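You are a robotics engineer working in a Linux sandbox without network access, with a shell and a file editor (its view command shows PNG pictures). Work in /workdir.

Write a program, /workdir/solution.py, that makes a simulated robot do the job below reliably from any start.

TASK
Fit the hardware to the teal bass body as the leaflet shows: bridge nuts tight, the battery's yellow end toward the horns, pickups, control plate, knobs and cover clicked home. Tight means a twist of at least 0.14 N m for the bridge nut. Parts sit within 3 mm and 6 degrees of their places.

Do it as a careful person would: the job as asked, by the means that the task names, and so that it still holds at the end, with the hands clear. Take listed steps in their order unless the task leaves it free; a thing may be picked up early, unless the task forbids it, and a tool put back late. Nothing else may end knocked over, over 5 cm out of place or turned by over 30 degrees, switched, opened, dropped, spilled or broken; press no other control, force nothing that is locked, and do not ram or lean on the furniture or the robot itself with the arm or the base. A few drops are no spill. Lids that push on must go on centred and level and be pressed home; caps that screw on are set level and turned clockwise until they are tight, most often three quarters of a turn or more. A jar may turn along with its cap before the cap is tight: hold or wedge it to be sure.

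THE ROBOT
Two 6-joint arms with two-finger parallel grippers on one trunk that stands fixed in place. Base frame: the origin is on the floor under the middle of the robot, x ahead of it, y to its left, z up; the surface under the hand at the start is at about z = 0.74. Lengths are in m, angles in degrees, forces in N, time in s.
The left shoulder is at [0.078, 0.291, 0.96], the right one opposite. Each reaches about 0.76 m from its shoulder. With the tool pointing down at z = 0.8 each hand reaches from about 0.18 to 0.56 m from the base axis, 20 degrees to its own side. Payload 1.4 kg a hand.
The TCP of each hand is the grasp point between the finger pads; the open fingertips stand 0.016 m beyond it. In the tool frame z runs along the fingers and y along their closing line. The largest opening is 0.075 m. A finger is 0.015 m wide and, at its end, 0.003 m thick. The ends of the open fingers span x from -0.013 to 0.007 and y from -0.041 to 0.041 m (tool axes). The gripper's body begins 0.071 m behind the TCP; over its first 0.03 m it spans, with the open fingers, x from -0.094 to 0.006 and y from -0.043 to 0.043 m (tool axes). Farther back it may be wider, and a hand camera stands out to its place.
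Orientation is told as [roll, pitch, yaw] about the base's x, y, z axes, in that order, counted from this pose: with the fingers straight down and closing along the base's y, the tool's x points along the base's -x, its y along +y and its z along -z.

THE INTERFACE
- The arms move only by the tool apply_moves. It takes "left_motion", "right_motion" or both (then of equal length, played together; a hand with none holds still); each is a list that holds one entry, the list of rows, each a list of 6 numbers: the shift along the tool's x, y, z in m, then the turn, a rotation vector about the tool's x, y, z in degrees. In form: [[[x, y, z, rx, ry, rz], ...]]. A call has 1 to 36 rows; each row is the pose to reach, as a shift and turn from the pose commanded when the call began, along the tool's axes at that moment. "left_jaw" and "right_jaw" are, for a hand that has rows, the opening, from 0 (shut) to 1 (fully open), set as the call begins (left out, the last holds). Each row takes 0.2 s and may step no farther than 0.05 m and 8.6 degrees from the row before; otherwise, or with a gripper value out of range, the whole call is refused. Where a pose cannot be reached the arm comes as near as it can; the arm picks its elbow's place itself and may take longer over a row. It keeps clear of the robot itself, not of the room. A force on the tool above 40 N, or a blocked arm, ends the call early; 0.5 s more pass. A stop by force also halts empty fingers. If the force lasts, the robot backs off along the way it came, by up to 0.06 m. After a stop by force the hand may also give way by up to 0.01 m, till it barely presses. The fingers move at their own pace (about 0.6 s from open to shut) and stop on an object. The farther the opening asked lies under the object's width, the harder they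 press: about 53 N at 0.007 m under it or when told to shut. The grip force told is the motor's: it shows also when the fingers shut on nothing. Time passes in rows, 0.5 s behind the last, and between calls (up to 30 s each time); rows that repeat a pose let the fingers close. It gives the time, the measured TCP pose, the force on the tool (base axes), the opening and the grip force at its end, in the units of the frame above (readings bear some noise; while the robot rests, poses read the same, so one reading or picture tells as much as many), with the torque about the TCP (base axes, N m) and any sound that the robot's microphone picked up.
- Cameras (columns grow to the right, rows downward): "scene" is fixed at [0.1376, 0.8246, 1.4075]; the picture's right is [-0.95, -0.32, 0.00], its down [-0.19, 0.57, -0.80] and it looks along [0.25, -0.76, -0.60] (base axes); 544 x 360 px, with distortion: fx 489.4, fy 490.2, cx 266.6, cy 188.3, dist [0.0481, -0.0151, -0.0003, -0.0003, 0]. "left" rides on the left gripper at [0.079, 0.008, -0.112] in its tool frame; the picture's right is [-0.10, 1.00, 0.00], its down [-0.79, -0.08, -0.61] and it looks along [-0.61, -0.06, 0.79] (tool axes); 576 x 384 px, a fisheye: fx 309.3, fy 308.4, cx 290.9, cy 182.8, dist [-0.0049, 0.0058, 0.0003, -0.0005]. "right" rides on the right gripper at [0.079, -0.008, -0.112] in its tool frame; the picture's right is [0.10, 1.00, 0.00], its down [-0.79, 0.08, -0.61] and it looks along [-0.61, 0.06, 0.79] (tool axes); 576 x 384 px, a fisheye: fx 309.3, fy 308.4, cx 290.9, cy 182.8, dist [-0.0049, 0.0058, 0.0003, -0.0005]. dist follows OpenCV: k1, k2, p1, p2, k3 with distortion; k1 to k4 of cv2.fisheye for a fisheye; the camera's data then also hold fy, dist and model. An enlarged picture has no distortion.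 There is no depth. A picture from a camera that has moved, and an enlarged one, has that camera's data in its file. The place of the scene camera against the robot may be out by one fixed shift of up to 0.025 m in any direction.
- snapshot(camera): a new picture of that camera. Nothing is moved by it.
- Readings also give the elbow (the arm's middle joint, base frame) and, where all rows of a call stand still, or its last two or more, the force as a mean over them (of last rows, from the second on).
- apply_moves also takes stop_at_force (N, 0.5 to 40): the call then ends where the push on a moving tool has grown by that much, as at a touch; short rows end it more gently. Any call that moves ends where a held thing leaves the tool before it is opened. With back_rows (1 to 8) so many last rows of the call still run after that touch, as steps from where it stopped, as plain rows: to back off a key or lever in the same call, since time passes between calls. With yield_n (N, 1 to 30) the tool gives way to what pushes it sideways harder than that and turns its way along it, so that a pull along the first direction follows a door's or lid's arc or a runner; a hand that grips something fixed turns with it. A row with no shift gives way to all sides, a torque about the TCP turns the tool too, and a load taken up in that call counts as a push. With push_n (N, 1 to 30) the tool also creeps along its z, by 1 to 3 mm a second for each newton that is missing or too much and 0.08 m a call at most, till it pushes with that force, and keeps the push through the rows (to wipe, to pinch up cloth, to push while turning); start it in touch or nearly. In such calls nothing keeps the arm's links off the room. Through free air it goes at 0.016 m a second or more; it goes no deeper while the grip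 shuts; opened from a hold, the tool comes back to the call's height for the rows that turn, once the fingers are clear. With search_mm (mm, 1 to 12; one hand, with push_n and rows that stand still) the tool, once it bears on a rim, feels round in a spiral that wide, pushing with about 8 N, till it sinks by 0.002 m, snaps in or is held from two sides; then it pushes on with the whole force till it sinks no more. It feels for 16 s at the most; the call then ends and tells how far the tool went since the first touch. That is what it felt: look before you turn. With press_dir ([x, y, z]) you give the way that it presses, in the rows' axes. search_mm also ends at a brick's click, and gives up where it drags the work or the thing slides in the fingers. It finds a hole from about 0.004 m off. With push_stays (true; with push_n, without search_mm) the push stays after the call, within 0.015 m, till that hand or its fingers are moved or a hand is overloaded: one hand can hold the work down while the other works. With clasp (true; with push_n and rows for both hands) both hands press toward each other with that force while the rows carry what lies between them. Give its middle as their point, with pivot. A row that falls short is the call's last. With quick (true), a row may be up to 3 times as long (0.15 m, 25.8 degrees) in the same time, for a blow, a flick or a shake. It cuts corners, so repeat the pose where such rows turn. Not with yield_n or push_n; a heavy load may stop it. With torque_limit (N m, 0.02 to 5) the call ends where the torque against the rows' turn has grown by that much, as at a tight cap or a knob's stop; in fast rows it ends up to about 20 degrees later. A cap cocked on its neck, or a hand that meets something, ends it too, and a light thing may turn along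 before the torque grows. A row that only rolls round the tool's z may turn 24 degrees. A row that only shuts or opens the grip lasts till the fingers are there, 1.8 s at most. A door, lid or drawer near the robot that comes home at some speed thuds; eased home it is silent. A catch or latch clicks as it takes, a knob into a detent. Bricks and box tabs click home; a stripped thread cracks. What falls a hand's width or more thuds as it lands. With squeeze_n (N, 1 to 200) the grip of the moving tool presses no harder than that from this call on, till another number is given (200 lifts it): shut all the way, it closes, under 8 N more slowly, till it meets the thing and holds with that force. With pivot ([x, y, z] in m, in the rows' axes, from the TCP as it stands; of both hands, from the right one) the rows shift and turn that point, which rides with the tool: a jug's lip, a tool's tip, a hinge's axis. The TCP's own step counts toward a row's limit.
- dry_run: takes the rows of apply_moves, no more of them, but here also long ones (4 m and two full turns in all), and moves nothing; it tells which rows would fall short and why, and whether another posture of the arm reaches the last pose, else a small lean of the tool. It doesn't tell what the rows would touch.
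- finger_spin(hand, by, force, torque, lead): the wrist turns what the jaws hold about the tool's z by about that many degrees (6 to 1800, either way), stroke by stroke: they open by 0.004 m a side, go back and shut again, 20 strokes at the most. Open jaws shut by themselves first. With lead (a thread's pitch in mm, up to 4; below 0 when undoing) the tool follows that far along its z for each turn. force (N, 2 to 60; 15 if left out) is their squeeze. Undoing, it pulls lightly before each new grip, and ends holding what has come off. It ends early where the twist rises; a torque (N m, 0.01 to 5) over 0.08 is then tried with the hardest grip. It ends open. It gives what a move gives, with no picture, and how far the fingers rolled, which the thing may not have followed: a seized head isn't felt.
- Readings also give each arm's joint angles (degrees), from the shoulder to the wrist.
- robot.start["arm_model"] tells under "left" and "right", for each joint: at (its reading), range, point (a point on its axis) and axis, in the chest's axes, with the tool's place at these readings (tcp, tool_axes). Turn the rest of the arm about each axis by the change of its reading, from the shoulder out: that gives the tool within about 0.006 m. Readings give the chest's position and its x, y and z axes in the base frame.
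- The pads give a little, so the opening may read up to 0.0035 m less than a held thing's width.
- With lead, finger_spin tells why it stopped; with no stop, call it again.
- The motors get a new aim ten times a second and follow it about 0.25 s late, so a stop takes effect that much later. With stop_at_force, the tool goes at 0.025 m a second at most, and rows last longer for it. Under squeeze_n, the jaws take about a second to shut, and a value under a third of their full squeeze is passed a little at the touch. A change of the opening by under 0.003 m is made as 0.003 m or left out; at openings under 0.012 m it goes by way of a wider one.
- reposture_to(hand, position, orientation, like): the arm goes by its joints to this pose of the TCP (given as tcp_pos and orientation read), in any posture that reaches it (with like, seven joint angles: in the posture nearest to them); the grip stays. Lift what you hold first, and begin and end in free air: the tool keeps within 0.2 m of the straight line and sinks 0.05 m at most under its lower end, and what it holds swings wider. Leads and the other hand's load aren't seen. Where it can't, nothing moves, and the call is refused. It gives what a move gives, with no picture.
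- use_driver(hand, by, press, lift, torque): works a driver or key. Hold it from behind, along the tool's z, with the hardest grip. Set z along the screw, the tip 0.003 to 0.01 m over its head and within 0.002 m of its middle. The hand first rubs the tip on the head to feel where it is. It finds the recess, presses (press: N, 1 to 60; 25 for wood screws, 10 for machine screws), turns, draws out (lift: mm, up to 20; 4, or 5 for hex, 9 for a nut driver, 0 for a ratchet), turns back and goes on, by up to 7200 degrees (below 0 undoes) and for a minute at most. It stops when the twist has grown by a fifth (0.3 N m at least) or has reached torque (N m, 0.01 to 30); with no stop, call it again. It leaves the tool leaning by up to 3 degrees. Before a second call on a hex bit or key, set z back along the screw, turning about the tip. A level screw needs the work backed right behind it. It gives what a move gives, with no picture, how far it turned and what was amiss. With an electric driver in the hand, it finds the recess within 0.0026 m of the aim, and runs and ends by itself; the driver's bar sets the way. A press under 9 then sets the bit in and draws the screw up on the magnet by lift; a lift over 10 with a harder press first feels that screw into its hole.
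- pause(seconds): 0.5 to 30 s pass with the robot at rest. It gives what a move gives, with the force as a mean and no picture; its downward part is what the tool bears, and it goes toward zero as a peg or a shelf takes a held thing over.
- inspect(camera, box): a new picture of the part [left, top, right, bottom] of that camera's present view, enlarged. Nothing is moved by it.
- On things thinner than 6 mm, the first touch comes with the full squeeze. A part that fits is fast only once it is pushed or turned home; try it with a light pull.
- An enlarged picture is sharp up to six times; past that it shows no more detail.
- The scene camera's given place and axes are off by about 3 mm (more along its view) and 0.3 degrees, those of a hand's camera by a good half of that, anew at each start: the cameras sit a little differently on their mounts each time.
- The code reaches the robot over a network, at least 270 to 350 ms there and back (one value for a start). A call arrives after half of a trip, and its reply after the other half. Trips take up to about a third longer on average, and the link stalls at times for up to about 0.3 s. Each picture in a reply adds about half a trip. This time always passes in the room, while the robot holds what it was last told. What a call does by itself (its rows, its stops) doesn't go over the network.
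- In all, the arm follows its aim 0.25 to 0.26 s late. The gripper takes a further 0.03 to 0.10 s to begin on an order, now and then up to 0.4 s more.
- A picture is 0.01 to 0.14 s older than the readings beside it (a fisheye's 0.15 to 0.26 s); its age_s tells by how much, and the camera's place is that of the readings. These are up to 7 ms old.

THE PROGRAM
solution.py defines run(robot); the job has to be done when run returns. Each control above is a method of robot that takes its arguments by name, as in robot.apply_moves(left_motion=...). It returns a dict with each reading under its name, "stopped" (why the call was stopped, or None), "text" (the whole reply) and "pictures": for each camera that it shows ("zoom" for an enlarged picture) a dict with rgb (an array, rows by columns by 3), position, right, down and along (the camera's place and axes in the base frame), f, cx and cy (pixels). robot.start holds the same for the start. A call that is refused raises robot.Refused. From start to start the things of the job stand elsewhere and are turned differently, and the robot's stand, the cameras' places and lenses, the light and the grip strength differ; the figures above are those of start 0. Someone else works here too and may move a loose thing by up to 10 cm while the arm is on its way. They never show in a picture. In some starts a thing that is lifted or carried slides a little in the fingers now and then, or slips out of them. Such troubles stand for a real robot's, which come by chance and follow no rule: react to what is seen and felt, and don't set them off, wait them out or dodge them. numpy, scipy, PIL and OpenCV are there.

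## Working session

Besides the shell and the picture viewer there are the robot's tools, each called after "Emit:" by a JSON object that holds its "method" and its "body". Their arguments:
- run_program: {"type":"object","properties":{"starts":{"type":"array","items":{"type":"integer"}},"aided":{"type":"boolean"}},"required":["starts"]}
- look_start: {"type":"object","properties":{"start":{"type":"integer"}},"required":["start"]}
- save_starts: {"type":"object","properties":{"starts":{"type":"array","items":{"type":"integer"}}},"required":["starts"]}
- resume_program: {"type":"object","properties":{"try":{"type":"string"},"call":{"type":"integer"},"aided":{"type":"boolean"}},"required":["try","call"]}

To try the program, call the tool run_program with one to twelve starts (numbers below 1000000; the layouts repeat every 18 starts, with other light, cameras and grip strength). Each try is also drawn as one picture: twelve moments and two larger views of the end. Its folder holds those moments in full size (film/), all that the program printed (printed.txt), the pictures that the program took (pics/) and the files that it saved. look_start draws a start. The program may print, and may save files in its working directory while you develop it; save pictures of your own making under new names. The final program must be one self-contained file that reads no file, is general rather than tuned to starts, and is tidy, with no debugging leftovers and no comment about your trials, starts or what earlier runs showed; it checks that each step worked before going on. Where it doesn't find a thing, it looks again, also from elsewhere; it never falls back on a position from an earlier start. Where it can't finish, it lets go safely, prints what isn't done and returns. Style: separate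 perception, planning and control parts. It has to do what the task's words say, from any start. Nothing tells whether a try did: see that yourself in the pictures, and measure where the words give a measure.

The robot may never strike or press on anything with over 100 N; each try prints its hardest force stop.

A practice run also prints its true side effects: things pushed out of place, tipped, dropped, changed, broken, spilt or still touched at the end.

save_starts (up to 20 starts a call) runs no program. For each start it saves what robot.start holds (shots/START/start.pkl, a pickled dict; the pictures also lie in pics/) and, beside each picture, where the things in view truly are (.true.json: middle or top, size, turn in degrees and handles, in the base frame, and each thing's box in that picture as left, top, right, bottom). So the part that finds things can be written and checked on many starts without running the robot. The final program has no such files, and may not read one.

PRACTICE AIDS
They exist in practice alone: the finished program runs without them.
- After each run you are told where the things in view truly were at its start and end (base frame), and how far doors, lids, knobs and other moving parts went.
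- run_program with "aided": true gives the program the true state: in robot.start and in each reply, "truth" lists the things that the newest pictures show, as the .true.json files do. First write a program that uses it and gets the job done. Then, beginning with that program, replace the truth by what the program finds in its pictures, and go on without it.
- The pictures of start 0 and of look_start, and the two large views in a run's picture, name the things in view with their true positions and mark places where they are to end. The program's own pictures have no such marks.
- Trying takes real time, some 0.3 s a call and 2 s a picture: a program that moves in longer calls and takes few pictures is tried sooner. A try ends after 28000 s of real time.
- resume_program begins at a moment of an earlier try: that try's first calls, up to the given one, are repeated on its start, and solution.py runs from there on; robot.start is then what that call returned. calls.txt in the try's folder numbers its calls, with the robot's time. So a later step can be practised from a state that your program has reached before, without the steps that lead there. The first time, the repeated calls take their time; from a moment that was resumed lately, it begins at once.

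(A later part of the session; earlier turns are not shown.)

```bash
cd /workdir; cat src/76_bench.py
```

```text
# ======================================================================================
# Control: looking over the workplace
# ======================================================================================

PARKED = np.array([-50.0, -10, 115, 75, 90, 0])


class Bench:
    """What is known of the workplace, and the moves that find it out."""

    def __init__(self, robot):
        self.link = Link(robot)
        self.arms = {hand: Arm(self.link, hand) for hand in HANDS}
        self.rng = np.random.default_rng(0)
        self.body = self.mat = self.bare = None
        self.brink = 0.0
        self.loose, self.fitted, self.last_seen, self.shunned, self.decoys = [], [], {}, [], []
        self.clutter = Terrain.flat(0).heights

    def settle(self, body, mat):
        """Take over the places of the body and the mat; the fitted parts ride with the body."""
        body = level(body, BODY_TOP)
        for part in self.fitted:
            part.pose = body @ inverse(self.body) @ part.pose
        self.body, self.mat = body, level(mat, MAT_TOP)
        self.bare = Terrain.around(self.mat, self.body, self.brink)

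    def terrain(self, without=(), doubted=0.0):
        """All that is known but these parts, the clutter taken as lower by so much."""
        ground = Terrain(np.maximum(self.bare.heights, self.clutter - doubted), self.shunned)
        return ground.plus([(part.kind.shape, part.pose) for part in self.loose + self.fitted
                            if part not in without])

    def room_for(self, part, doubted):
        """The terrain in which a part is handled; fingers on a saddle pass close by the next."""
        alike = [other for other in self.fitted if other.kind is part.kind is SADDLE]
        return self.terrain([part] + alike, doubted).plus(
            [(SADDLE_CORE, other.pose) for other in alike if other is not part])

    def missing(self, kind, support=0.0):
        return len(kind.seats) - sum(part.kind is kind and part.support > support
                                     for part in self.loose + self.fitted)

    def seated(self, kind, number):
        return next((part for part in self.fitted if part.kind is kind and part.number == number),
                    None)

    def over_seat(self, part):
        """Whether a part is just above the seat that it is meant for."""
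        if part.number is None or self.seated(part.kind, part.number):
            return False
        miss = (part.pose - self.body @ part.kind.seat(part.number))[:3, 3]
        return np.linalg.norm(miss[:2]) < 0.008 and miss[2] < part.kind.entry * MM + 0.02

    def seat(self, part):
        """Note that a part is in its seat."""
        part.pose = self.body @ part.kind.seat(part.number)
        self.fitted.append(part)

    def lose(self, part):
        """Note that a part is no longer where it was thought to be."""
        for parts in (self.loose, self.fitted):
            if part in parts:
                parts.remove(part)
        if part.support > 0.5:
            self.last_seen[part.kind] = part.centre

    def loosen(self, part):
        """Note that a part lies loose about where it was thought to be."""
        self.lose(part)
        self.loose.append(Part(part.kind, part.pose, part.support))

    def use(self, hand, margin=0.012):
        """That arm, with the other one out of its way."""
        for other in self.arms.values():
            if other.hand != hand and np.abs(other.angles - PARKED).max() > 12:
                other.go(self.terrain(), PARKED, margin=margin)
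        return self.arms[hand]

    def set_up(self):
        body = level(self.find_body(), BODY_TOP)
        self.settle(body, guess_mat(body))
        self.calibrate()

    def find_body(self):
        """A first place for the body: from where the hands are, or else by looking around."""
        for arm in self.arms.values():
            fit = sight_body([arm.snapshot()], None, 0, 0)
            if fit:
                return fit.pose
        self.bare = Terrain.flat(TABLE_TOP + 0.12).plus([(PLATFORM, np.eye(4))])
        for hand, reach, inward in product(HANDS, (0.25, 0.33), (45, 10)):
            arm = self.use(hand)
            out = turn(Z, -arm.kinematics.side * inward)
            tool = shift(arm.kinematics.base + 0.03 * Z) @ out @ shift(reach, 0, 0) @ DOWN
            arm.go(self.bare, arm.kinematics.solve(tool), OPEN)
            fit = sight_body([arm.snapshot()], None, 0, 0)
            if fit:
                return fit.pose
        raise Trouble("the bass body is not to be seen")

    def find_body_again(self):
        """Look whether the body still lies where it did."""
        view = self.look_at(self.body[:3, 3], 0.3, distances=(0.27, 0.34)).snapshot()
        fit = sight_body([view], self.body, 6, 2)
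        if fit and gap(fit.pose, self.body)[0] > 0.004:
            self.settle(fit.pose, self.mat)

    def measure_mount(self, arm):
        views = []
        for opening in (0.025, OPEN):
            arm.set_jaw(opening, 4)
            view = arm.enlarge(apply(arm.tool, [(0, y, 0) for y in (-0.04, 0.04)]))
            view.pose, view.blockers = view.local, []
            views.append((view, arm.opening))
        arm.set_mount(fit_mount(views) @ arm.mount)

    def sight_from_afar(self, arm, postures):
        """Look at the body from a posture that is unlike the earlier ones."""
        margin = 0.03 if len(postures) > 1 else 0.05
        targets = apply(self.body, BODY.point[::20])
        q, shown, _ = sight_options(self.bare, arm.kinematics, arm.lens, targets, (0.2, 0.34),
                                    margin, self.rng)
        if not len(q):
            raise Trouble("the body is out of the arm's sight")
        unlike = np.min([np.linalg.norm((q - p) * [0.3, 1, 1, 1, 1, 0.5], axis=1)
                         for p in postures], 0) if postures else 100 - 30 * travel(arm.angles, q)
        arm.go(self.bare, q[np.argmax(unlike * np.minimum(shown.mean(1), 0.75) ** 3)], OPEN, margin)
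        if not postures:
            self.measure_mount(arm)
        postures.append(arm.angles)
        view = arm.snapshot()
        return view, sight_body([view], self.body, *((15, 4) if len(postures) < 3 else (4, 1)))

    def calibrate(self, looks=7):
        """Measure both arms' errors against the body, and find the mat."""
        kinematics = {hand: arm.kinematics for hand, arm in self.arms.items()}
        sightings, views = [], []
        for hand in HANDS:
            arm, postures = self.use(hand, 0.04), []
            for _ in range(looks):
                view, fit = self.sight_from_afar(arm, postures)
                if fit:
                    tool = arm.tool
                    sightings.append(Sighting(hand, arm.joints,
                                              inverse(tool) @ fit.pose, fit.information))
                    views.append((view, inverse(fit.pose) @ view.pose))
                    body, misses = calibrate(kinematics, sightings, self.body)
                    self.settle(body, guess_mat(body))
        for view, against_body in views:
            view.pose = self.body @ against_body
        views = [view for view, _ in views]
        for hand, arm in self.arms.items():
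            own = [view for view in views if view.hand == hand]
            arm.white = mat_colour(own, self.body)
            for view in own:
                view.balance(arm.white)
        mat = fit_mat(views, self.body).pose
        self.brink = find_brink(views, mat, self.body)
        self.settle(self.body, mat)

    def floor(self, top=MAT_TOP):
        """Points up to that level where a part can lie within an arm's reach."""
        places = np.stack(np.mgrid[-0.23:0.36:0.02, -0.52:0.521:0.02, 0:1], -1).reshape(-1, 3)
        points = apply(self.mat, places)
        points[:, 2] = self.bare.height(points) + 0.008
        reach = [np.linalg.norm((points - arm.kinematics.base)[:, :2], axis=1)
                 for arm in self.arms.values()]
        return points[(self.bare.height(points, 0.006) < top + 0.003) & (np.min(reach, 0) < 0.68)
                      & (points[:, 0] > self.brink)]

    def survey(self, points):
        """Views that show these points from near and from above, as far as that can be."""
        terrain, unseen = self.terrain(doubted=1), np.ones(len(points), bool)
        high = Terrain(np.maximum(terrain.heights, BODY_TOP))
        for hand in sorted(HANDS, key=lambda hand: -travel(self.arms[hand].angles, PARKED)):
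            side = self.arms[hand].kinematics.side
            for _ in range(8):
                todo = np.flatnonzero(unseen & (side * points[:, 1] > -0.03))
                if len(todo) < 3:
                    break
                arm = self.arms[hand]
                q, shown, ray = sight_options(terrain, arm.kinematics, arm.lens, points[todo],
                                              (0.22, 0.32), 0.05, self.rng)
                shown &= ((np.linalg.norm(ray, axis=2) < 0.4) & (angle(ray, Z) < 50)
                          & arm_fits(high, arm.kinematics, q, OPEN, 0.004)[:, None])
                if not len(q) or shown.sum(1).max() < 3:
                    break
                best = np.argmax(shown.sum(1) * (1 - 0.1 * travel(arm.angles, q)))
                self.use(hand).go(high, q[best], OPEN, 0.004)
                unseen[todo[shown[best]]] = False
                yield arm.snapshot()

    def look_at(self, point, size, earlier=(), axis=Z, distances=(0.19, 0.25)):
        """Bring a camera near a point: away from the earlier views, and facing along the axis."""
        terrain = self.terrain(doubted=0.015)
        high = Terrain(np.maximum(terrain.heights, BODY_TOP))
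        targets = point + np.array(list(product((0, -1, 1), (0, -1, 1), [0]))) * size / 3
        targets[:, 2] = np.clip(terrain.height(targets), point[2] + 0.004, point[2] + 0.05)

        def remoteness(arm):
            parked = np.abs(arm.angles - PARKED).max() < 12
            return np.linalg.norm((point - arm.kinematics.base)[:2]) + 0.08 * parked

        for (margin, count, least), arm in product(((0.035, 2500, 6), (0.02, 25000, 1)),
                                                   sorted(self.arms.values(), key=remoteness)):
            q, shown, ray = sight_options(terrain, arm.kinematics, arm.lens, targets, distances,
                                          margin, self.rng, count)
            if (shown[:, 0] & (shown.mean(1) > 0.3 + least / 15)).sum() >= least:
                ray = unit(ray[:, 0])
                unlike = np.min([angle(ray, view.eye - point) for view in earlier]
                                + [np.full(len(q), 50)], 0)
                worth = (8 * shown.mean(1) + 2 * shown[:, 0] - 0.3 * travel(arm.angles, q)
                         - np.abs(angle(ray, Z) - 28) / 30 + unlike / 25
                         + 2 * np.minimum(np.abs(ray @ axis), 0.5)
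                         + 2 * arm_fits(high, arm.kinematics, q, OPEN, 0.004))
                self.use(arm.hand).go(high, q[worth.argmax()], OPEN, 0.004)
                return arm
        raise Trouble("no camera can look there")

    def grounds(self, view, points):
        """The view spread over the levels on which these points lie."""
        high = points[:, 2] > BODY_TOP
        return ([Ground(view, self.mat, self.body, self.brink)] if not high.all() else []) + (
            [BodyTop(view, self.body)] if high.any() else [])

    def find_parts(self, points, kinds=LEAFLET_ORDER):
        """Look over these points, and then closely at each patch that may be a missing part."""
        blobs = [blob for view in self.survey(points) for ground in self.grounds(view, points)
                 for blob in ground.blobs(self.loose + self.fitted)]

        def order(blob):
            outside = -within_mat(apply(inverse(self.mat), blob.point)) - blob.length / 2
            return np.ceil(max(outside, 0) / 0.02), blob.point[1] > 0, blob.cut, -blob.length

        seen = []
        for blob in sorted(blobs, key=order):
            known = any(part.covers(blob.point[None], 0.011) for part in self.loose)
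            again = any(np.linalg.norm(blob.point - other.point) < 0.012
                        and blob.length < 1.5 * other.length for other in seen)
            wanted = any(kind in kinds and self.missing(kind, 0.5) > 0 for kind in blob.kinds())
            near = np.linalg.norm(points - blob.point, axis=1).min() < 0.05 + blob.length / 2
            if wanted and near and not (known and blob.length < 0.14 or again):
                seen.append(blob)
                with suppress(Trouble):
                    self.examine(blob)

    def comb(self, kind):
        """Try for a part all over the body, whose hollows and fittings may disguise its colour."""
        terrain, last = self.terrain(doubted=1), self.last_seen.get(kind, 0)
        places = np.stack(np.mgrid[-0.2:0.21:0.025, -0.125:0.13:0.025, 0:1], -1).reshape(-1, 3)
        spots = apply(self.body, places)
        spots[:, 2] = terrain.height(spots) + 0.008
        spots = spots[spots[:, 2] > HOLLOW_FLOOR]
        while len(spots) and self.missing(kind):
            plain = np.abs(spots[:, 2] - 0.008 - BODY_TOP) < MM
            first = spots[np.argmin(np.linalg.norm(spots - last, axis=1) + plain)]
            close = np.linalg.norm((spots - first)[:, :2], axis=1) < 0.04
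            with suppress(Trouble):
                view = self.look_at(first, 0.06).enlarge(spots[close], 0.5 * kind.size + 0.012)
                part = self.adopt([recognise(kind, [view], spot, 0.015, terrain)
                                   for spot in spots[close]])
                if part and self.study(part):
                    return
            spots = spots[~close]

    def seek(self, kind):
        """A loose part of this kind; a missing one is sought near its last place, then all over.

        One that was lost or lies on the body comes first, as it may be in the way of the others.
        """
        floor = self.floor(BODY_TOP)
        deferred = list(self.loose) if kind in self.last_seen and self.missing(kind) else []

        def nearby():
            away = np.linalg.norm((floor - self.last_seen.get(kind, np.inf))[:, :2], axis=1)
            self.find_parts(floor[away < 0.13], [kind])

        def order(part):
            return (part.centre[2] < HOLLOW_FLOOR + 0.004, not part.studied, part.support < 0.5,
                    angle(part.pose[:3, 2], Z))

        for search in (lambda: None, nearby, lambda: self.find_parts(floor, [kind]),
                       lambda: self.comb(kind), deferred.clear):
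            search()
            for part in sorted(self.loose, key=order):
                wanted = part.kind is kind and part not in deferred
                if wanted and (part.studied or self.study(part)):
                    return part
        raise Missing(f"a {kind.name} is not to be found")

    def adopt(self, findings):
        """Take the best credible finding that no known part explains, and note it as a part."""
        fresh = [finding for finding in findings if finding.credible and not any(
            part.covers(apply(finding.pose, finding.kind.core), 0.0)
            for part in self.loose + self.fitted)]
        if not fresh:
            return None
        best = max(fresh, key=lambda finding: finding.evidence)
        findings.remove(best)
        astray = max(-within_mat(apply(inverse(self.mat), best.pose[:3, 3])) - 0.03, 0)
        new = Part(best.kind, best.pose, max(best.support - 2 * astray, 0.1))
        new.support *= 0.6 ** sum(new.covers(decoy[None], 0.012) for decoy in self.decoys)
        self.loose.append(new)
        if self.missing(best.kind) < 0:
            self.loose.remove(min((part for part in self.loose if part.kind is best.kind),
                                  key=lambda part: part.support))
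        return new

    def examine(self, blob):
        """Note the parts that an enlarged picture shows where this patch was."""
        half = max(blob.length / 2, 0.025) + 0.03
        view = self.look_at(blob.point, blob.length).enlarge(blob.point[None], half)
        (ground,), tried, found = self.grounds(view, blob.point[None]), [], []
        while True:
            terrain = self.terrain(doubted=1)
            patches = [patch for patch in ground.blobs(self.loose + self.fitted)
                       if np.linalg.norm(patch.point - blob.point) < half - 0.015]
            for patch in patches:
                for kind in patch.kinds():
                    if not any(kind is other and np.linalg.norm(patch.point - point) < 0.006
                               for other, point in tried):
                        tried.append((kind, patch.point))
                        found.append(recognise(kind, [view], patch.point, patch.span(kind),
                                               terrain))
            if not self.adopt(found):
                return

    def study(self, part):
        """Look at a part from several sides; note how it lies and what stands around it.

        Tells whether the part is there.
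        """
        kind, zooms, wides, terrain = part.kind, [], [], self.terrain([part], 1)
        seats = [seat for seat in self.body @ np.array([*map(kind.seat, range(len(kind.seats)))])
                 if np.linalg.norm((apply(seat, kind.middle) - part.centre)[:2]) < 0.009]
        while len(zooms) < 4:
            arm = self.look_at(part.centre, kind.size, zooms, part.pose[:3, 2])
            zooms.append(arm.enlarge(part.centre[None], 0.6 * kind.size + 0.019))
            wides.append(arm.snapshot())
            if len(zooms) > 1:
                found = max([recognise(kind, zooms[-3:], part.centre, max(0.01, kind.size / 4),
                                       terrain)]
                            + [recognise_askew(kind, zooms[-3:], seat, terrain) for seat in seats],
                            key=lambda finding: finding.evidence)
                plain = (gap(flattened(kind, found.pose), np.eye(4))[1] < 4
                         and within_mat(apply(inverse(self.mat), part.hull)).min() > 0.02)
                if found.sureness > 0.5 and (len(zooms) > 2 or found.credible and plain):
                    break
        if not found.credible:
            self.lose(part)
            self.decoys.append(part.centre)
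            return False
        part.pose, part.support, part.studied = found.pose, 1.0, True
        for view, pose in zip(wides[-3:], found.poses):
            view.pose = shift(part.centre - apply(pose, kind.middle)) @ view.pose
        self.map_clutter(part.centre, wides[-3:])
        return True

    def map_clutter(self, centre, views, half=0.11):
        grid = Terrain.GRID
        window = tuple(slice(*ends) for ends in zip(grid.index(centre - half),
                                                    grid.index(centre + half)))
        places = grid.points(0)[window]
        grounds = [Ground(view, self.mat, self.body, self.brink) for view in views]
        heights = carve(grounds, self.loose, places)
        shaded = self.bare.height(places, 0.03) > MAT_TOP + 0.02
        self.clutter[window] = np.where(shaded, 0, heights)
```

```bash
cd /workdir; cat src/57_spot.py src/56_recognise.py
```

```text
# ======================================================================================
# Perception: what lies on the mat and the table
# ======================================================================================

def disc(diameter):
    return cv2.getStructuringElement(cv2.MORPH_ELLIPSE, (diameter, diameter))


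def tidy(mask, closing, opening):
    """A mask with its gaps and holes filled and its thin streaks taken off."""
    mask = cv2.morphologyEx(mask.astype(np.uint8), cv2.MORPH_CLOSE, disc(closing))
    for outline in cv2.findContours(mask, cv2.RETR_EXTERNAL, cv2.CHAIN_APPROX_SIMPLE)[0]:
        if cv2.contourArea(outline) < 6000:
            cv2.fillPoly(mask, [outline], 1)
    return cv2.morphologyEx(mask, cv2.MORPH_OPEN, disc(opening))


def silhouettes(view, placed, grown):
    """The pixels that these shapes cover, grown by so many m."""
    mask = np.zeros(view.rgb.shape[:2], np.uint8)
    for shape, pose in placed:
        for solid in shape.solids:
            corners = apply(pose, solid.corners)
            corners = corners[angle(corners - view.eye, view.pose[:3, 2]) < 75]
            if len(corners):
                hull = cv2.convexHull(view.project(corners).clip(-3000, 3000).astype(np.int32))
                rim = 2 * (grown + solid.radius) * view.scale(corners.mean(0))
                cv2.fillPoly(mask, [hull], 1)
                cv2.polylines(mask, [hull], True, 1, int(np.clip(rim, 1, 60)))
    return mask


def within_mat(points):
    """How far these points of the mat's frame lie within its rim."""
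    return np.minimum(0.2585 - np.abs(points[..., 0] - 0.1035), 0.3855 - np.abs(points[..., 1]))


def coloured(warm, green):
    """Where these tones are yellow, and where they are blue."""
    return (green > 0.2) & (warm > 0.55), (green < -0.07) & (warm < -0.3)


class Ground:
    """A view spread over the mat and the table beside it, in cells of the mat's frame."""

    CELL = 0.001
    PLACES = np.stack(np.mgrid[-0.25:0.44:CELL, -0.62:0.62:CELL, 0:1], -1)[:, :, 0].astype("f")

    def __init__(self, view, mat, body, brink):
        self.view, self.mat, self.level = view, mat, MAT_TOP
        eye = apply(inverse(mat), view.eye)
        reach = min(0.45, 1.8 * eye[2])
        near = np.linalg.norm(self.PLACES[::4, ::4] - eye, axis=2) < reach
        rows, columns = (np.flatnonzero(near.any(k)) * 4 for k in (1, 0))
        local = self.PLACES[rows[0]:rows[-1] + 1, columns[0]:columns[-1] + 1]
        self.corner, self.points = local[0, 0], apply(mat, local)
        self.pixels = view.project(self.points)
        covered = np.zeros(view.rgb.shape[:2], np.uint8)
        for height in (0, -20, -40):
            outline = view.project(apply(body, layers(BODY_OUTLINE, height) * MM))
            outline = [outline.clip(-3000, 3000).astype(np.int32)]
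            cv2.fillPoly(covered, outline, 1)
            cv2.polylines(covered, outline, True, 1, int(0.018 * view.scale(body[:3, 3])))
        coarse = local[::4, ::4].reshape(-1, 3)
        hidden = (LEAFLET.hides(eye, coarse, 0.008)
                  | PLATFORM.hides(view.eye, apply(mat, coarse), 0.006))
        hidden = np.kron(hidden.reshape(local[::4, ::4].shape[:2]), np.ones((4, 4), bool))
        ahead = self.points[..., 0]
        self.inland = ahead + (ahead - view.eye[0]) * (MAT_TOP - TABLE_TOP) / eye[2] - brink
        self.shown = ((self.spread(view.clear() & (covered == 0)) > 0.99) & (self.inland > -0.003)
                      & ((self.pixels > 3) & (self.pixels < view.size - 4)).all(-1)
                      & (np.linalg.norm(local - eye, axis=2) < reach)
                      & ~hidden[:ahead.shape[0], :ahead.shape[1]])
        self.sort_colours(within_mat(local))

    def sort_colours(self, inside):
        """Mark the cells by what they show; inside is how far each lies within the mat."""
        octave = int(np.clip(np.log2(self.view.focal[0] / 300), 0, 2))
        light, warm, green = tones(self.view, self.points, octave)
        slope = np.hypot(*np.gradient(light))
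        grey = (np.abs(warm) < 0.13) & (np.abs(green) < 0.04)
        wood = (np.abs(warm - 0.45) < 0.2) & (green > 0.01) & (green < 0.14)
        light = light - self.usual(light, np.where(inside > 0, grey, wood) & self.shown)
        rim = (np.abs(inside) < 0.014) & (warm > 0) & (warm < 0.7) & (np.abs(green - 0.05) < 0.08)
        self.bare = (np.where(inside > 0, grey, wood) | rim) & (light > -1) & (light < 0.4)
        self.yellow, self.blue = coloured(warm, green)
        hue = np.abs(green + 0.02 - 0.2 * warm)
        unlike = ((light < -0.45) | (light > 0.3) | (warm < -0.09)
                  | (inside < -0.008) & (warm < 0.24))
        self.pale = ((hue < 0.07) & (np.abs(warm) < 0.3) & unlike
                     | (hue < 0.1) & (warm < 0.8) & (light < -0.9)
                     | (slope > 0.07) & (inside > 0.008))
        self.pale &= (cv2.dilate(self.blue.astype(np.uint8), disc(5)) == 0) & ~self.yellow

    def spread(self, image):
        return sample(image.astype(np.float32), self.pixels)

    def behind(self, cells, points):
        """What these cells hold where the view sees the points."""
        eye = self.view.eye
        flat = eye + (points - eye) * (MAT_TOP - eye[2]) / (points[..., 2:] - eye[2])
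        index = (apply(inverse(self.mat), flat) - self.corner)[..., 1::-1] / self.CELL
        return sample(np.pad(cells.astype(np.uint8), 1), index + 1) > 0

    @staticmethod
    def usual(light, plain):
        """The brightness of the bare ground about each cell."""
        if not plain.any():
            return light
        small, weight = light[::6, ::6], plain[::6, ::6].astype(np.float32)
        usual = np.full_like(small, np.median(light[plain]))
        for width in (20, 10, 6):
            trust = weight * np.exp(-((small - usual) / 0.3) ** 2) + 1e-3
            usual += (cv2.GaussianBlur(trust * (small - usual) * weight, (0, 0), width)
                      / (cv2.GaussianBlur(trust, (0, 0), width) + 0.02))
        return cv2.resize(usual, light.shape[::-1])

    def without(self, known, grown):
        """The cells in view that none of the known parts covers."""
        covered = silhouettes(self.view, [(part.kind.shape, part.pose) for part in known], grown)
        return self.shown & (self.spread(covered) < 0.5)

    def blobs(self, known):
        """Patches that may be parts, other than the known ones; the largest come first."""
        free = self.without(known, 0.005)
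        cut = cv2.dilate((~self.shown).astype(np.uint8), disc(5)) > 0
        found = []
        for colour, mask in (("blue", tidy(self.blue & free, 3, 11)),
                             ("yellow", tidy(self.yellow & free, 5, 7)),
                             ("pale", tidy(self.pale & free, 7, 9)),
                             ("broken", tidy(self.pale & free, 15, 11))):
            count, labels = cv2.connectedComponents(mask)
            for own in (labels == k for k in range(1, count)):
                middle, sides, _ = cv2.minAreaRect(self.points[own][:, :2].astype(np.float32))
                ray = np.r_[middle, self.level] - self.view.eye
                found.append(Blob(colour, self.view.eye + ray * (1 + 0.008 / ray[2]), max(sides),
                                  cut[own].any()))
        return sorted((blob for blob in found if blob.kinds()), key=lambda blob: -blob.length)


class BodyTop(Ground):
    """A view spread over the top of the body, where a part may have come to lie."""

    def __init__(self, view, body):
        local = np.stack(np.mgrid[-0.22:0.22:self.CELL, -0.16:0.14:self.CELL, 0:1], -1)[:, :, 0]
        self.view, self.level, self.points = view, BODY_TOP, apply(body, local)
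        self.pixels = view.project(self.points)
        top = np.zeros(local.shape[:2], np.uint8)
        for outline, value in ((BODY_OUTLINE, 1), *product(HOLLOWS, [0])):
            cells = (outline * MM - local[0, 0, :2]) / self.CELL
            cv2.fillPoly(top, [cells[:, ::-1].astype(np.int32)], value)
        covered = silhouettes(view, [(Shape([solid]), body) for solid in BODY.solids], 0.002)
        self.shown = ((self.spread(view.clear() & (covered == 0)) > 0.99) & (top > 0)
                      & ((self.pixels > 3) & (self.pixels < view.size - 4)).all(-1))
        self.yellow, self.blue = coloured(*tones(view, self.points)[1:])
        self.pale = (self.spread(teal(view)) < 0.5) & ~self.yellow & ~self.blue


@dataclass(eq=False)
class Blob:
    """A patch of one sort in a view; it may be cut off by what hides the rest."""
    sort: str
    point: np.ndarray
    length: float
    cut: bool

    SIZES = {"blue": [(BATTERY, 14, 65)], "yellow": [(SADDLE, 7, 40)],
             "broken": [(COVER, 40, 200), (WIDE_PICKUP, 60, 260), (SLIM_PICKUP, 60, 260),
                        (BRIDGE, 60, 260), (PLATE, 60, 260)]}
    SIZES["pale"] = [(SADDLE, 12, 45), (NUT, 12, 70), (KNOB, 12, 70)] + SIZES["broken"]

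    def kinds(self):
        """The sorts of hardware that could make such a patch."""
        return [kind for kind, low, high in self.SIZES[self.sort]
                if low * (0.6 if self.cut else 1) < self.length / MM < high]

    def span(self, kind):
        """How far from the patch's middle such a part's middle may lie."""
        return np.clip(abs(self.length - 0.85 * kind.size) / 2 + 0.008, 0.008, 0.06)


def carve(grounds, known, places):
    """How high unknown things stand at these places: the room that no view shows to be empty."""
    levels = TABLE_TOP + np.arange(3, 34, 3) * MM
    points = places[..., None, :] * [1, 1, 0] + levels[:, None] * Z
    taken = empty = False
    for ground in grounds:
        free = ground.without(known, 0.003) & (ground.inland > 0.006)
        filled = cv2.morphologyEx((free & ~ground.bare).astype(np.uint8), cv2.MORPH_OPEN, disc(3))
        filled = cv2.morphologyEx(filled, cv2.MORPH_CLOSE, disc(7)) > 0
        taken = taken | ground.behind(free & filled, points)
        empty = empty | ground.behind(free & ~filled, points)
    return np.where(taken & ~empty, levels, 0).max(-1)
# ======================================================================================
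# Perception: telling which part lies where, and how
# ======================================================================================

class EdgeMap:
    """A picture spread over a level, as the strength of its edges in twelve directions."""

    BINS = 12

    def __init__(self, view, centre, half, cell):
        self.view, self.centre, self.cell = view, centre, cell
        self.half = int(half / cell)
        run = np.arange(-self.half, self.half + 1) * cell
        points = centre + np.stack(np.meshgrid(run, run, [0], indexing="ij"), -1)[:, :, 0]
        pixels = view.project(points)
        octave = int(np.clip(np.log2(1.5 * cell * view.scale(centre)), 0, 3))
        image = sample(view.smooth(octave), pixels)
        self.shown = (((pixels > 3) & (pixels < view.size - 4)).all(-1)
                      & (sample(view.clear().astype(np.float32), pixels) > 0.9))
        dx, dy = np.gradient(image, axis=(0, 1))
        xx, yy, xy = (dx * dx).mean(2), (dy * dy).mean(2), (dx * dy).mean(2)
        size, direction = np.sqrt(xx + yy), 0.5 * np.arctan2(2 * xy, xx - yy)
        strength = size ** 2 / (size ** 2 + (1.2 + 0.03 * image.mean(2)) ** 2)
        cells = np.stack(np.indices(size.shape)[::-1], -1)
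        across = np.stack([np.sin(direction), np.cos(direction)], -1)
        strength *= self.shown & (size >= np.maximum(sample(size, cells + across),
                                                     sample(size, cells - across)))
        self.layers = []
        for k in range(self.BINS):
            layer = (strength * np.cos(direction - k * np.pi / self.BINS) ** 8).astype(np.float32)
            for radius, share in ((3, 0.85), (3, 0.6)):
                layer = np.maximum(layer, share * cv2.dilate(layer, np.ones((radius, radius))))
            self.layers.append(np.where(self.shown, layer - 0.35, 0))
        self.layers = np.array(self.layers, np.float32)

    def best_shift(self, shape, pose, span):
        """The best score of the shape within so far of this pose, and the shift that has it."""
        eye = self.view.eye
        edges = shape.edges(apply(inverse(pose), eye))
        edges = edges[slice(None, None, max(1, len(edges.weight) // 90))]
        points = apply(pose, np.vstack([edges.points, edges.points + 1e-4 * edges.along]))
        flat = eye + (points - eye) * (self.centre[2] - eye[2]) / (points[:, 2:] - eye[2])
        flat, ahead = ((flat - self.centre)[:, :2] / self.cell + self.half).reshape(2, -1, 2)
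        bins = np.round((heading(ahead - flat) + 90) / 180 * self.BINS).astype(int) % self.BINS
        reach, side = int(span / self.cell), 2 * self.half + 1
        steps = np.arange(-reach, reach + 1)
        row, column = np.clip(np.round(flat).astype(int), reach, side - 1 - reach).T
        windows = np.lib.stride_tricks.sliding_window_view(self.layers, (len(steps),) * 2, (1, 2))
        score = np.tensordot(edges.weight / edges.weight.sum(),
                             windows[bins, row - reach, column - reach], 1)
        i, j = np.unravel_index(score.argmax(), score.shape)
        return score[i, j], np.array([steps[i], steps[j], 0]) * self.cell


@cache
def attitudes(kind, leaning):
    """Ways in which a part can lie: on its faces or, if it may lean, also tipped from them."""
    ups = np.array(kind.faces)
    if leaning:
        tips = turn(Z, np.arange(0, 360, 90)) @ turn(X, 24)
        ups = np.vstack([ups] + [(swing(Z, up) @ tips)[:, :3, 2] for up in ups])
    if kind.round:
        tilts = np.arange(0, 181, 22.5) if leaning else angle(ups, Z)
        ups = turn(Y, np.unique(tilts))[:, :3, 2]
    step = np.clip(0.35 / kind.shape.reach, 5, 15)
    found = np.zeros((0, 4, 4))
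    for pose in np.vstack([turn(Z, np.arange(0, 360, step)) @ swing(up, Z) for up in ups]):
        if (kind.turn_between(found, pose) > 3).all():
            found = np.concatenate([found, pose[None]])
    return found


def lay_down(kind, attitude, place):
    """The pose of a part that lies in this attitude with its middle over a point of the ground."""
    lowest = apply(attitude, kind.shape.hull - kind.middle)[:, 2].min()
    return shift(place - lowest * Z) @ attitude @ shift(-kind.middle)


def grounded(kind, pose):
    """This pose, moved up or down onto the table, the mat or the body if it is that near to one."""
    levels = np.array([TABLE_TOP, MAT_TOP, HOLLOW_FLOOR, BODY_TOP])
    drops = apply(pose, kind.shape.hull)[:, 2].min() - levels
    drop = min(drops, key=abs)
    return shift(0, 0, -drop) @ pose if abs(drop) < 0.005 or drops[0] < 0 else pose


def scan_poses(maps, kind, choices, span, ground, count, apart):
    """The best of these attitudes, so many degrees apart, each as a pose for every edge map."""
    tries = []
    for attitude in choices:
        pose = lay_down(kind, attitude, ground * Z)
        middle, total, poses = apply(pose, kind.middle), 0.0, []
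        for edges in maps:
            ray = edges.centre - edges.view.eye
            on_ray = edges.centre + ray * (middle[2] - edges.centre[2]) / ray[2]
            aimed = shift(on_ray - middle) @ pose
            score, move = edges.best_shift(kind.shape, aimed, span)
            total += score / len(maps)
            poses.append(shift(move) @ aimed)
        tries.append((total, poses))
    best = []
    for _, poses in sorted(tries, key=lambda entry: -entry[0]):
        if all(kind.turn_between(poses[0], other[0]) > apart for other in best):
            best.append(poses)
        if len(best) == count:
            break
    return best


def fit_views(kind, poses, views, prior, blockers):
    """Fit a part to views whose places are each a little off, from its pose in each of them.

    Returns the common pose, how sure that is, and each view's own fit.
    """
    pivot = np.mean([apply(pose, kind.middle) for pose in poses], 0)
    guess = shift(pivot) @ spin(poses[0]) @ shift(-kind.middle)
    play, degrees = np.linalg.inv(doubt(1.5, 0.3)), np.repeat([1, 180 / np.pi], 3)
    for spans in ((3, 2), (1.5, 1)):
        total, pull, centres = prior.copy(), np.zeros(6), []
        for view, start in zip(views, poses):
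            fit = fit_shape(kind.shape, guess, [view], prior, spans, pivot, blockers, start)
            own = twist(shift(-pivot) @ fit.pose @ inverse(guess) @ shift(pivot)) / degrees
            damping = np.linalg.inv(np.eye(6) + fit.information @ play)
            total += damping @ fit.information
            pull += damping @ (fit.information + prior) @ own
            centres.append(apply(fit.pose, kind.middle))
        move = np.linalg.solve(total, pull) * degrees
        common = shift(pivot) @ untwist(move) @ shift(-pivot) @ guess
        poses = [shift(centre) @ spin(common) @ shift(-kind.middle) for centre in centres]
    fits = [fit_shape(kind.shape, pose, [view], doubt(1, 0.7), (1, 0.8), apply(pose, kind.middle),
                      blockers) for view, pose in zip(views, poses)]
    return common, total, fits


def tones(view, points, octave=0):
    """Brightness, warmth and greenness (logarithms) with which these points show."""
    red, green, blue = np.moveaxis(np.log(sample(view.smooth(octave), view.project(points)) + 4),
                                   -1, 0)
    return (red + green + blue) / 3, red - blue, green - (red + blue) / 2


# The brightness against the ground, the warmth and the greenness that each material can show.
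TONES = {"black": ((-3, -0.12), (-0.35, 0.8), (-0.07, 0.16)),
         "cream": ((-0.45, 1.2), (-0.2, 0.4), (0.005, 0.11)),
         "brass": ((-2, 1.5), (0.3, 3), (0.12, 1)), "yellow": ((-2, 1), (0.3, 3), (0.12, 1)),
         "blue": ((-2, 0.5), (-1.5, -0.25), (-0.35, -0.06)),
         "chrome": ((-1, 1.5), (-0.4, 0.8), (-0.1, 0.13)),
         "steel": ((-1, 1), (-0.35, 0.5), (-0.08, 0.08))}


def colour_match(view, kind, pose, blockers, floor=0.0):
    """The share of a part's faces that show their material's colour, the worst counting most."""
    points, owner = kind.shape.faces(apply(inverse(pose), view.eye))
    points = apply(pose, points)
    ring = apply(pose, kind.middle) + layers(circle(kind.size + 0.016), -0.01)
    ring[:, 2] = ring[:, 2].clip(floor)
    shown, ring = view.shows(points, 3, blockers), ring[view.shows(ring, 3, blockers)]
    if shown.sum() < 8 or not len(ring):
        return 0.0
    light, warm, _ = tones(view, ring)
    seen = np.array(tones(view, points[shown])).T - [np.median(light + 0.6 * (warm < -0.3)), 0, 0]
    materials = np.array([solid.material for solid in kind.shape.solids])[owner[shown]]
    limits = np.array([TONES[material] for material in materials])
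    right = ((seen > limits[..., 0]) & (seen < limits[..., 1])).all(1)
    return min((right[materials == m].sum() + 1) / ((materials == m).sum() + 1) for m in materials)


def markedness(view, kind, pose):
    """How plainly the top shows its signs: above zero if they are there, below if it is blank."""
    lines = MM * np.vstack([np.linspace(mark.points, np.roll(mark.points, 1, 0), 12).reshape(-1, 3)
                            for mark in kind.signs])
    facing = unit(apply(inverse(pose), view.eye) - lines.mean(0))[2]
    if facing < 0.25:
        return 0.0
    border = (1.5 + 0.5 / facing) * MM
    low = np.maximum(lines.min(0) - 0.005, kind.shape.hull.min(0) + border)
    high = np.minimum(lines.max(0) + 0.005, kind.shape.hull.max(0) - border)
    grid = np.stack(np.meshgrid(*(np.arange(low[k], high[k], 0.3 * MM) for k in (0, 1)),
                                lines[:1, 2], indexing="ij"), -1)[:, :, 0]
    if view.shows(apply(pose, lines)).mean() < 0.9:
        return 0.0
    patch = np.log(sample(view.smooth(0), view.project(apply(pose, grid))) + 10)
    slope = np.gradient(cv2.GaussianBlur(patch, (0, 0), 1.2), axis=1)
    busy = ((slope - cv2.GaussianBlur(slope, (0, 0), 6)) ** 2).sum(2) + 1e-9
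    near = cKDTree(lines).query(grid)[0] < MM
    ratio = busy[near].mean() / busy[~near & near.any(1)[:, None]].mean()
    return np.clip(np.log(ratio) - 0.8, -0.8, 1.2)


@dataclass(eq=False)
class Finding:
    """A part as some views show it. Evidence is the length of edge (m) that speaks for it."""
    kind: Kind
    pose: np.ndarray
    views: list
    poses: list
    support: float
    colour: float
    evidence: float
    sureness: float = np.inf

    @property
    def credible(self):
        return self.support > 0.45 and self.colour > 0.4 and self.evidence > 0.45 * self.kind.size

    def settle_alias(self):
        """Of the poses with the same outline, take the one that puts the signs where they are."""
        middle = self.kind.middle
        aliases = shift(middle) @ self.kind.aliases @ shift(-middle)
        if len(aliases) > 1:
            scores = np.array([sum(markedness(view, self.kind, pose @ alias)
                                   for view, pose in zip(self.views, self.poses))
                               for alias in aliases])
            best = np.argmax(scores + 0.1 * (np.arange(len(scores)) == 0))
            upright = aliases[:, 2, 2] * aliases[best, 2, 2] > 0
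            self.sureness = scores[best] - scores[~upright].max()
            self.pose = self.pose @ aliases[best]
            self.poses = [pose @ aliases[best] for pose in self.poses]


def weigh(kind, poses, views, prior, terrain, top):
    """Fit a part, and judge the result; it should rest on the terrain, at that level at most."""
    blockers = [(terrain, np.eye(4), 0.0)]
    pose, _, fits = fit_views(kind, poses, views, prior, blockers)
    length = sum(fit.length for fit in fits)
    borne = sum(fit.length * fit.support for fit in fits)
    colour = max(colour_match(view, kind, fit.pose, blockers) for view, fit in zip(views, fits))
    hull = apply(pose, kind.shape.hull)
    grounds = np.minimum(terrain.height(hull, 0.004), top)
    afloat = max((hull[:, 2] - grounds).min(), TABLE_TOP - hull[:, 2].min(), 0)
    core = apply(pose, kind.core)
    buried = ((core[:, 2] > top) & (core[:, 2] < terrain.height(core))).mean()
    likely = min(1, 0.3 + colour) / (1 + (afloat / 0.012) ** 4 + (buried / 0.4) ** 4)
    return Finding(kind, pose, views, [fit.pose for fit in fits],
                   min(fit.support for fit in fits), colour,
                   likely * (borne - 0.3 * length) / len(views))


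NUDGES = turn(np.array(list(product((-7, 0, 7), repeat=3))))
TIPS = np.vstack([turn(axis, np.arange(-90, 91, 10)) for axis in (X, Y)])


def edge_maps(kind, views, point, level, span):
    return [EdgeMap(view, view.ground(view.project(point), level), span + 0.62 * kind.size + 0.01,
                    max(0.55 * MM, kind.size / 110)) for view in views]


def recognise_askew(kind, views, seat, terrain):
    """The pose in which a part that is stuck in the mouth of a seat best explains the views."""
    span, rim = 0.004 + kind.size / 6, seat[2, 3] + kind.entry * MM
    point = np.r_[seat[:2, 3], rim + 0.005]
    maps, prior = edge_maps(kind, views, point, point[2], span), doubt((10, 10, 8), 7)

    def best_of(choices, count, apart):
        return max((weigh(kind, poses, views, prior, terrain, rim) for ground in (seat[2, 3], rim)
                    for poses in scan_poses(maps, kind, choices, span, ground, count, apart)),
                   key=lambda finding: finding.evidence)

    tipped = best_of(spin(seat) @ TIPS, 6, 12)
    best = max(tipped, best_of(NUDGES @ spin(tipped.pose), 2, 5), key=lambda f: f.evidence)
    best.settle_alias()
    return best


def recognise(kind, views, point, span, terrain):
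    """The pose near a point in which a part of this kind best explains the views."""
    top = BODY_TOP if point[2] > BODY_TOP - 0.005 else MAT_TOP
    if max(top, HOLLOW_FLOOR - MM) < terrain.height(point) < point[2]:
        top = terrain.height(point)
    grounds = terrain.height(point + layers(circle(kind.size / 2 + 2 * span, sides=8), 0))
    grounds = np.clip(grounds, TABLE_TOP if top == MAT_TOP else top, top)
    ground, even = (grounds.min() + grounds.max()) / 2, grounds.min() > top - 0.002
    maps = edge_maps(kind, views, point, ground + 0.012, span)

    def best_of(choices, count, apart, rotation):
        prior = doubt((10, 10, 3 if even else 6), rotation)
        return max((weigh(kind, poses, views, prior, terrain, top)
                    for poses in scan_poses(maps, kind, choices, span, ground, count, apart)),
                   key=lambda finding: finding.evidence)

    best = best_of(attitudes(kind, False), 4, 12, (1, 1, 8))
    if best.support < (0.5 if even else 0.72) and best.colour > 0.15:
        leaning = best_of(attitudes(kind, True), 5, 25, 12)
        nudged = best_of(NUDGES @ spin(leaning.pose), 3, 5, 6)
        best = max(best, leaning, nudged, key=lambda f: f.evidence * (1 if f is best else 0.9))
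    best.settle_alias()
    best.pose = grounded(kind, best.pose)
    return best
```

```bash
cd /workdir; for s in 133 141; do echo == $s; grep -n "FUMBLE\|CHECKPOINT\|TROUBLE\|^find" runs/057_start$s/log.txt | cut -c1-170; done; ls runs/057_start133 runs/057_start129 | head -40; cat dev/st.py dev/br4.py
```

```text
== 133
2:CHECKPOINT set_up call 51 t 140.2
24:find 1052 missing {'knob': 1} exams 21 [128|865] ['slim pickup (289 -370 762) T90 s0.77', 'wide pickup (259 -231 769) T1 s0.85', 'battery cover (504 -423 756) T17 s0.7
25:CHECKPOINT inventory call 129 t 415.0
38:CHECKPOINT wide pickup call 167 t 480.1
48:  FUMBLE at (333 -30 854) body frame (3 -10 62)
49:  TROUBLE [209|1017] practice release
53:find 126 missing {'knob': 1} exams 22 [227|1086] ['slim pickup (375 -44 813) T83 s0.53']
72:CHECKPOINT slim pickup call 305 t 780.2
78:  FUMBLE at (311 -37 873) body frame (9 -32 81)
79:  TROUBLE [322|1272] practice release
82:find 131 missing {'control plate': 1, 'knob': 1} exams 22 [336|1293] []
84:find 1286 missing {'knob': 1} exams 23 [374|1401] ['control plate (308 -15 820) T0 s0.79']
88:  TROUBLE [389|1430] the control plate is not in the fingers as it should be
109:CHECKPOINT control plate call 465 t 1104.9
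115:  FUMBLE at (399 -81 855) body frame (54 56 63)
116:  TROUBLE [486|1581] practice release
124:find 129 missing {'knob': 2} exams 28 [510|1642] []
146:find 1286 missing {'knob': 1} exams 49 [589|1919] ['knob (401 -405 762) T0 s0.64']
161:CHECKPOINT knob call 648 t 1561.1
168:find 129 missing {'knob': 1} exams 54 [664|2038] []
189:find 1286 missing {'knob': 1} exams 74 [743|2263] ['bridge (159 41 772) T159 s0.66']
209:CHECKPOINT knob call 883 t 2120.4
213:find 115 missing {'knob': 1} exams 76 [897|2742] []
226:find 1286 missing {'knob': 1} exams 88 [955|2974] []
228:  TROUBLE [1033|3171] a knob is not to be found
235:find 131 missing {'knob': 1} exams 92 [1052|3206] []
252:find 1286 missing {} exams 108 [1126|3344] ['knob (405 -83 799) T29 s0.32', 'bridge (387 278 758) T0 s0.81']
254:  TROUBLE [1200|3476] a knob is not to be found
265:  FUMBLE at (356 -15 852) body frame (-12 13 60)
266:  TROUBLE [1238|3530] practice release
271:find 126 missing {'knob': 1} exams 110 [1261|3574] ['battery (356 -15 805) T0 s0.62']
283:CHECKPOINT battery call 1307 t 3149.0
289:  FUMBLE at (422 -14 932) body frame (-14 79 140)
291:  TROUBLE [1327|3663] practice release
295:find 117 missing {'knob': 1} exams 111 [1343|3688] ['battery cover (423 -18 798) T0 s0.78']
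309:CHECKPOINT battery cover call 1392 t 3317.9
== 141
2:CHECKPOINT set_up call 53 t 141.4
22:find 1045 missing {} exams 19 [124|891] ['battery cover (568 -407 758) T0 s0.78', 'battery (562 -323 765) T0 s0.65', 'control plate (361 -351 755) T78 s0.62', 'knob (4
23:CHECKPOINT inventory call 125 t 399.5
38:CHECKPOINT wide pickup call 174 t 479.1
48:  FUMBLE at (398 -29 855) body frame (4 57 63)
49:  TROUBLE [211|1053] practice release
55:find 127 missing {'slim pickup': 1} exams 22 [232|1155] []
57:find 1281 missing {} exams 23 [270|1288] ['slim pickup (379 -19 808) T0 s0.76']
69:CHECKPOINT slim pickup call 307 t 784.7
79:  FUMBLE at (274 94 880) body frame (-118 -68 88)
80:  TROUBLE [349|1501] practice release
87:find 130 missing {'control plate': 1} exams 27 [375|1553] []
92:find 1281 missing {} exams 31 [419|1727] ['control plate (239 48 807) T78 s0.59']
109:CHECKPOINT control plate call 482 t 1217.6
124:CHECKPOINT knob call 530 t 1305.8
145:CHECKPOINT knob call 603 t 1439.1
150:find 134 missing {} exams 34 [615|2025] ['knob (416 -331 762) T0 s0.44']
155:  FUMBLE at (345 10 842) body frame (-34 6 50)
156:  TROUBLE [633|2054] practice release
162:find 126 missing {'knob': 1} exams 37 [651|2092] []
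175:find 1281 missing {'knob': 1} exams 49 [709|2414] []
176:  TROUBLE [787|2689] a knob is not to be found
180:find 126 missing {'knob': 1} exams 50 [798|2728] []
202:find 1281 missing {'knob': 1} exams 71 [877|3135] []
244:  TROUBLE [1035|3364] the knob does not enter its seat
252:  FUMBLE at (474 -67 873) body frame (39 137 81)
254:  TROUBLE [1066|3402] practice release
258:find 94 missing {} exams 72 [1085|3439] ['battery (476 -73 765) T1 s0.63']
271:CHECKPOINT battery call 1130 t 2659.6
277:  FUMBLE at (435 43 847) body frame (-66 93 55)
278:  TROUBLE [1153|3540] practice release
284:find 110 missing {'battery cover': 1} exams 75 [1172|3560] []
295:find 1281 missing {} exams 85 [1225|3746] ['battery cover (436 39 809) T25 s0.56']
312:CHECKPOINT battery cover call 1284 t 3060.1
runs/057_start129:
calls.txt
film
film.png
log.txt
o_001_ex.png
o_002_ex.png
o_003_ex.png
o_004_ex.png
o_005_ex.png
o_006_ex.png
o_007_ex.png
o_008_ex.png
o_009_ex.png
o_010_ex.png
o_011_ex.png
o_012_ex.png
o_013_ex.png
o_014_ex.png
o_015_ex.png
o_016_ex.png
o_017_ex.png
o_018_ex.png
o_019_study.png
o_020_sight.png
o_021_held.png
o_022_aim.png
o_023_aim.png
o_024_aim.png
o_025_meas.png
o_026_meas.png
o_027_study.png
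o_028_sight.png
o_029_held.png
o_030_held.png
o_031_sight.png
o_032_held.png
o_033_held.png
o_034_sight.png
o_035_held.png
import sys;sys.path.insert(0,'/workdir/dev')
from util import *
import __main__,lib;__main__.__dict__.update(vars(lib))
exec(open('/workdir/dev/d_base.py').read())
def state(t):
    f=sorted(glob.glob('/workdir/dev/states/%s_*'%t),key=os.path.getmtime)[-1]
    with open(f,'rb') as fh:
        start,n=pickle.load(fh);u=U(fh);u.robot=None;b,_=u.load()
    vars(b).setdefault("brink",b.mat[0,3]-.198);b.settle(b.body,b.mat);return b
def pit(t): return int(round(np.degrees(np.arcsin(t[2,0]))))
def hmap(T,centre=None,half=.12,scale=4,pts=None,top=.81):
    h=T.heights;im=cv2.applyColorMap((np.clip((h-.735)/(top-.735),0,1)*255).astype(np.uint8),cv2.COLORMAP_TURBO)[...,::-1]
    if centre is None: centre,half,scale=np.array([.45,0,0]),np.array([.35,.62,0]),2
    (x0,y0),(x1,y1)=(T.GRID.index(centre+s*np.array(half)) for s in(-1,1))
    im=cv2.resize(np.ascontiguousarray(im[x0:x1,y0:y1]),None,fx=scale,fy=scale,interpolation=cv2.INTER_NEAREST)
    for p in ([] if pts is None else pts):
        c=((p[:2]-T.GRID.LOW)/T.GRID.cell-[x0,y0])*scale;cv2.circle(im,(int(c[1]),int(c[0])),1,(255,255,255),-1)
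    return im[::-1,::-1]
def show(c): return '%s c%.1f w%.0f o%.0f %d>%d %s'%(c.hand,c.cost,c.width*1e3,c.opening*1e3,pit(c.pick),pit(c.place),'' if c.rest is None else (c.rest[:3,3]*1e3).round())
def load_view(b,run,name):
    d=json.load(open(f'/workdir/runs/{run}/pics/{name}.json'));d['rgb']=cv2.imread(f'/workdir/runs/{run}/pics/{name}.png')[...,::-1].copy()
    hand=name.split('_')[1];arm=b.arms[hand];v=View(d)
    told=inverse(arm.mount)@arm.lens.pose
    v.hand,v.read,v.white=hand,v.pose@inverse(told),arm.white;v.local=arm.lens.pose
    q=arm.kinematics.ideal.solve(v.read);v.pose=arm.kinematics.forward(q+arm.kinematics.error(q))@v.local
    v.blockers=[(shape,inverse(v.local)@pose) for shape,pose in hand_solids(OPEN)]
    return v
def snaps(run,lo=0,hi=1e9):
    n=[os.path.basename(f)[:-4] for f in glob.glob(f'/workdir/runs/{run}/pics/*.png') if 'zoom' not in f and 'scene' not in f]
    return sorted([x for x in n if lo<=int(x.split('_')[0])<=hi],key=lambda x:int(x.split('_')[0]))
def ld(f):
    d,bl,it=pickle.load(open(f,'rb'));v=View.__new__(View);vars(v).update(d);v.cache={}
    v.blockers=[(s,p) for (s,_),p in zip(hand_solids(OPEN),bl)];return v,it
from st import *
TS='443.8 411.3 376.5 371.2 319.9 400.5 472.0 506.1 483.9 471.6 371.8 433.5 424.0 435.7 388.5 398.1 470.6 478.7'.split()
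rng=np.random.default_rng(1)
for t in TS:
    b=state(t);f=Fitter(b);br=[p for p in b.loose if p.kind is BRIDGE][0]
    for p in [p for p in b.loose if p.kind in(WIDE_PICKUP,SLIM_PICKUP)]: b.loose.remove(p);p.number=0;b.seat(p)
    for trial in range(3):
        T=b.terrain([br],1)
        while True:
            at=apply(b.body,np.array([rng.uniform(-.3,.2),rng.uniform(-.2,.2),0]));at[2]=T.height(at)
            br.pose=lay_down(BRIDGE,turn(Z,rng.uniform(0,360))@turn(X,180),at)
            if min(abs(at[2]-MAT_TOP),abs(at[2]-BODY_TOP))<.001 and np.abs(T.height(apply(br.pose,BRIDGE.shape.skin),.003)-at[2]).max()<.002: break
        s=[]
        for step in range(6):
            c=f.plan(br,b.body@BRIDGE.seat(0))
            if c is None or isinstance(c,Drag): s.append(type(c).__name__);break
            pose=c.place@inverse(c.grasp);arm=b.arms[c.hand].kinematics
            q0=arm.solve(hovering(c.pick,.04));q1=arm.solve(hovering(c.place));load=apply(inverse(c.grasp),np.vstack([BRIDGE.shape.hull,BRIDGE.shape.skin[::4]]))
            T=b.terrain([br],.015);w=plan_route(T,arm,q0,q1,c.width,load,.008) or plan_route(T,arm,q0,q1,c.width,load,.003)
            s.append('R'*c.rough+'%d>%d/%d%s'%(pit(c.pick),pit(c.place),angle(pose[:3,2],Z),'' if w else ' NOROUTE'))
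            if c.rest is None: s.append('ok');break
            br.pose=grounded(BRIDGE,shift(*rng.normal(0,.002,2),0)@c.rest@turn(rng.normal(0,[.4,.4,2])))
        print(t,trial,*s,flush=True)
```

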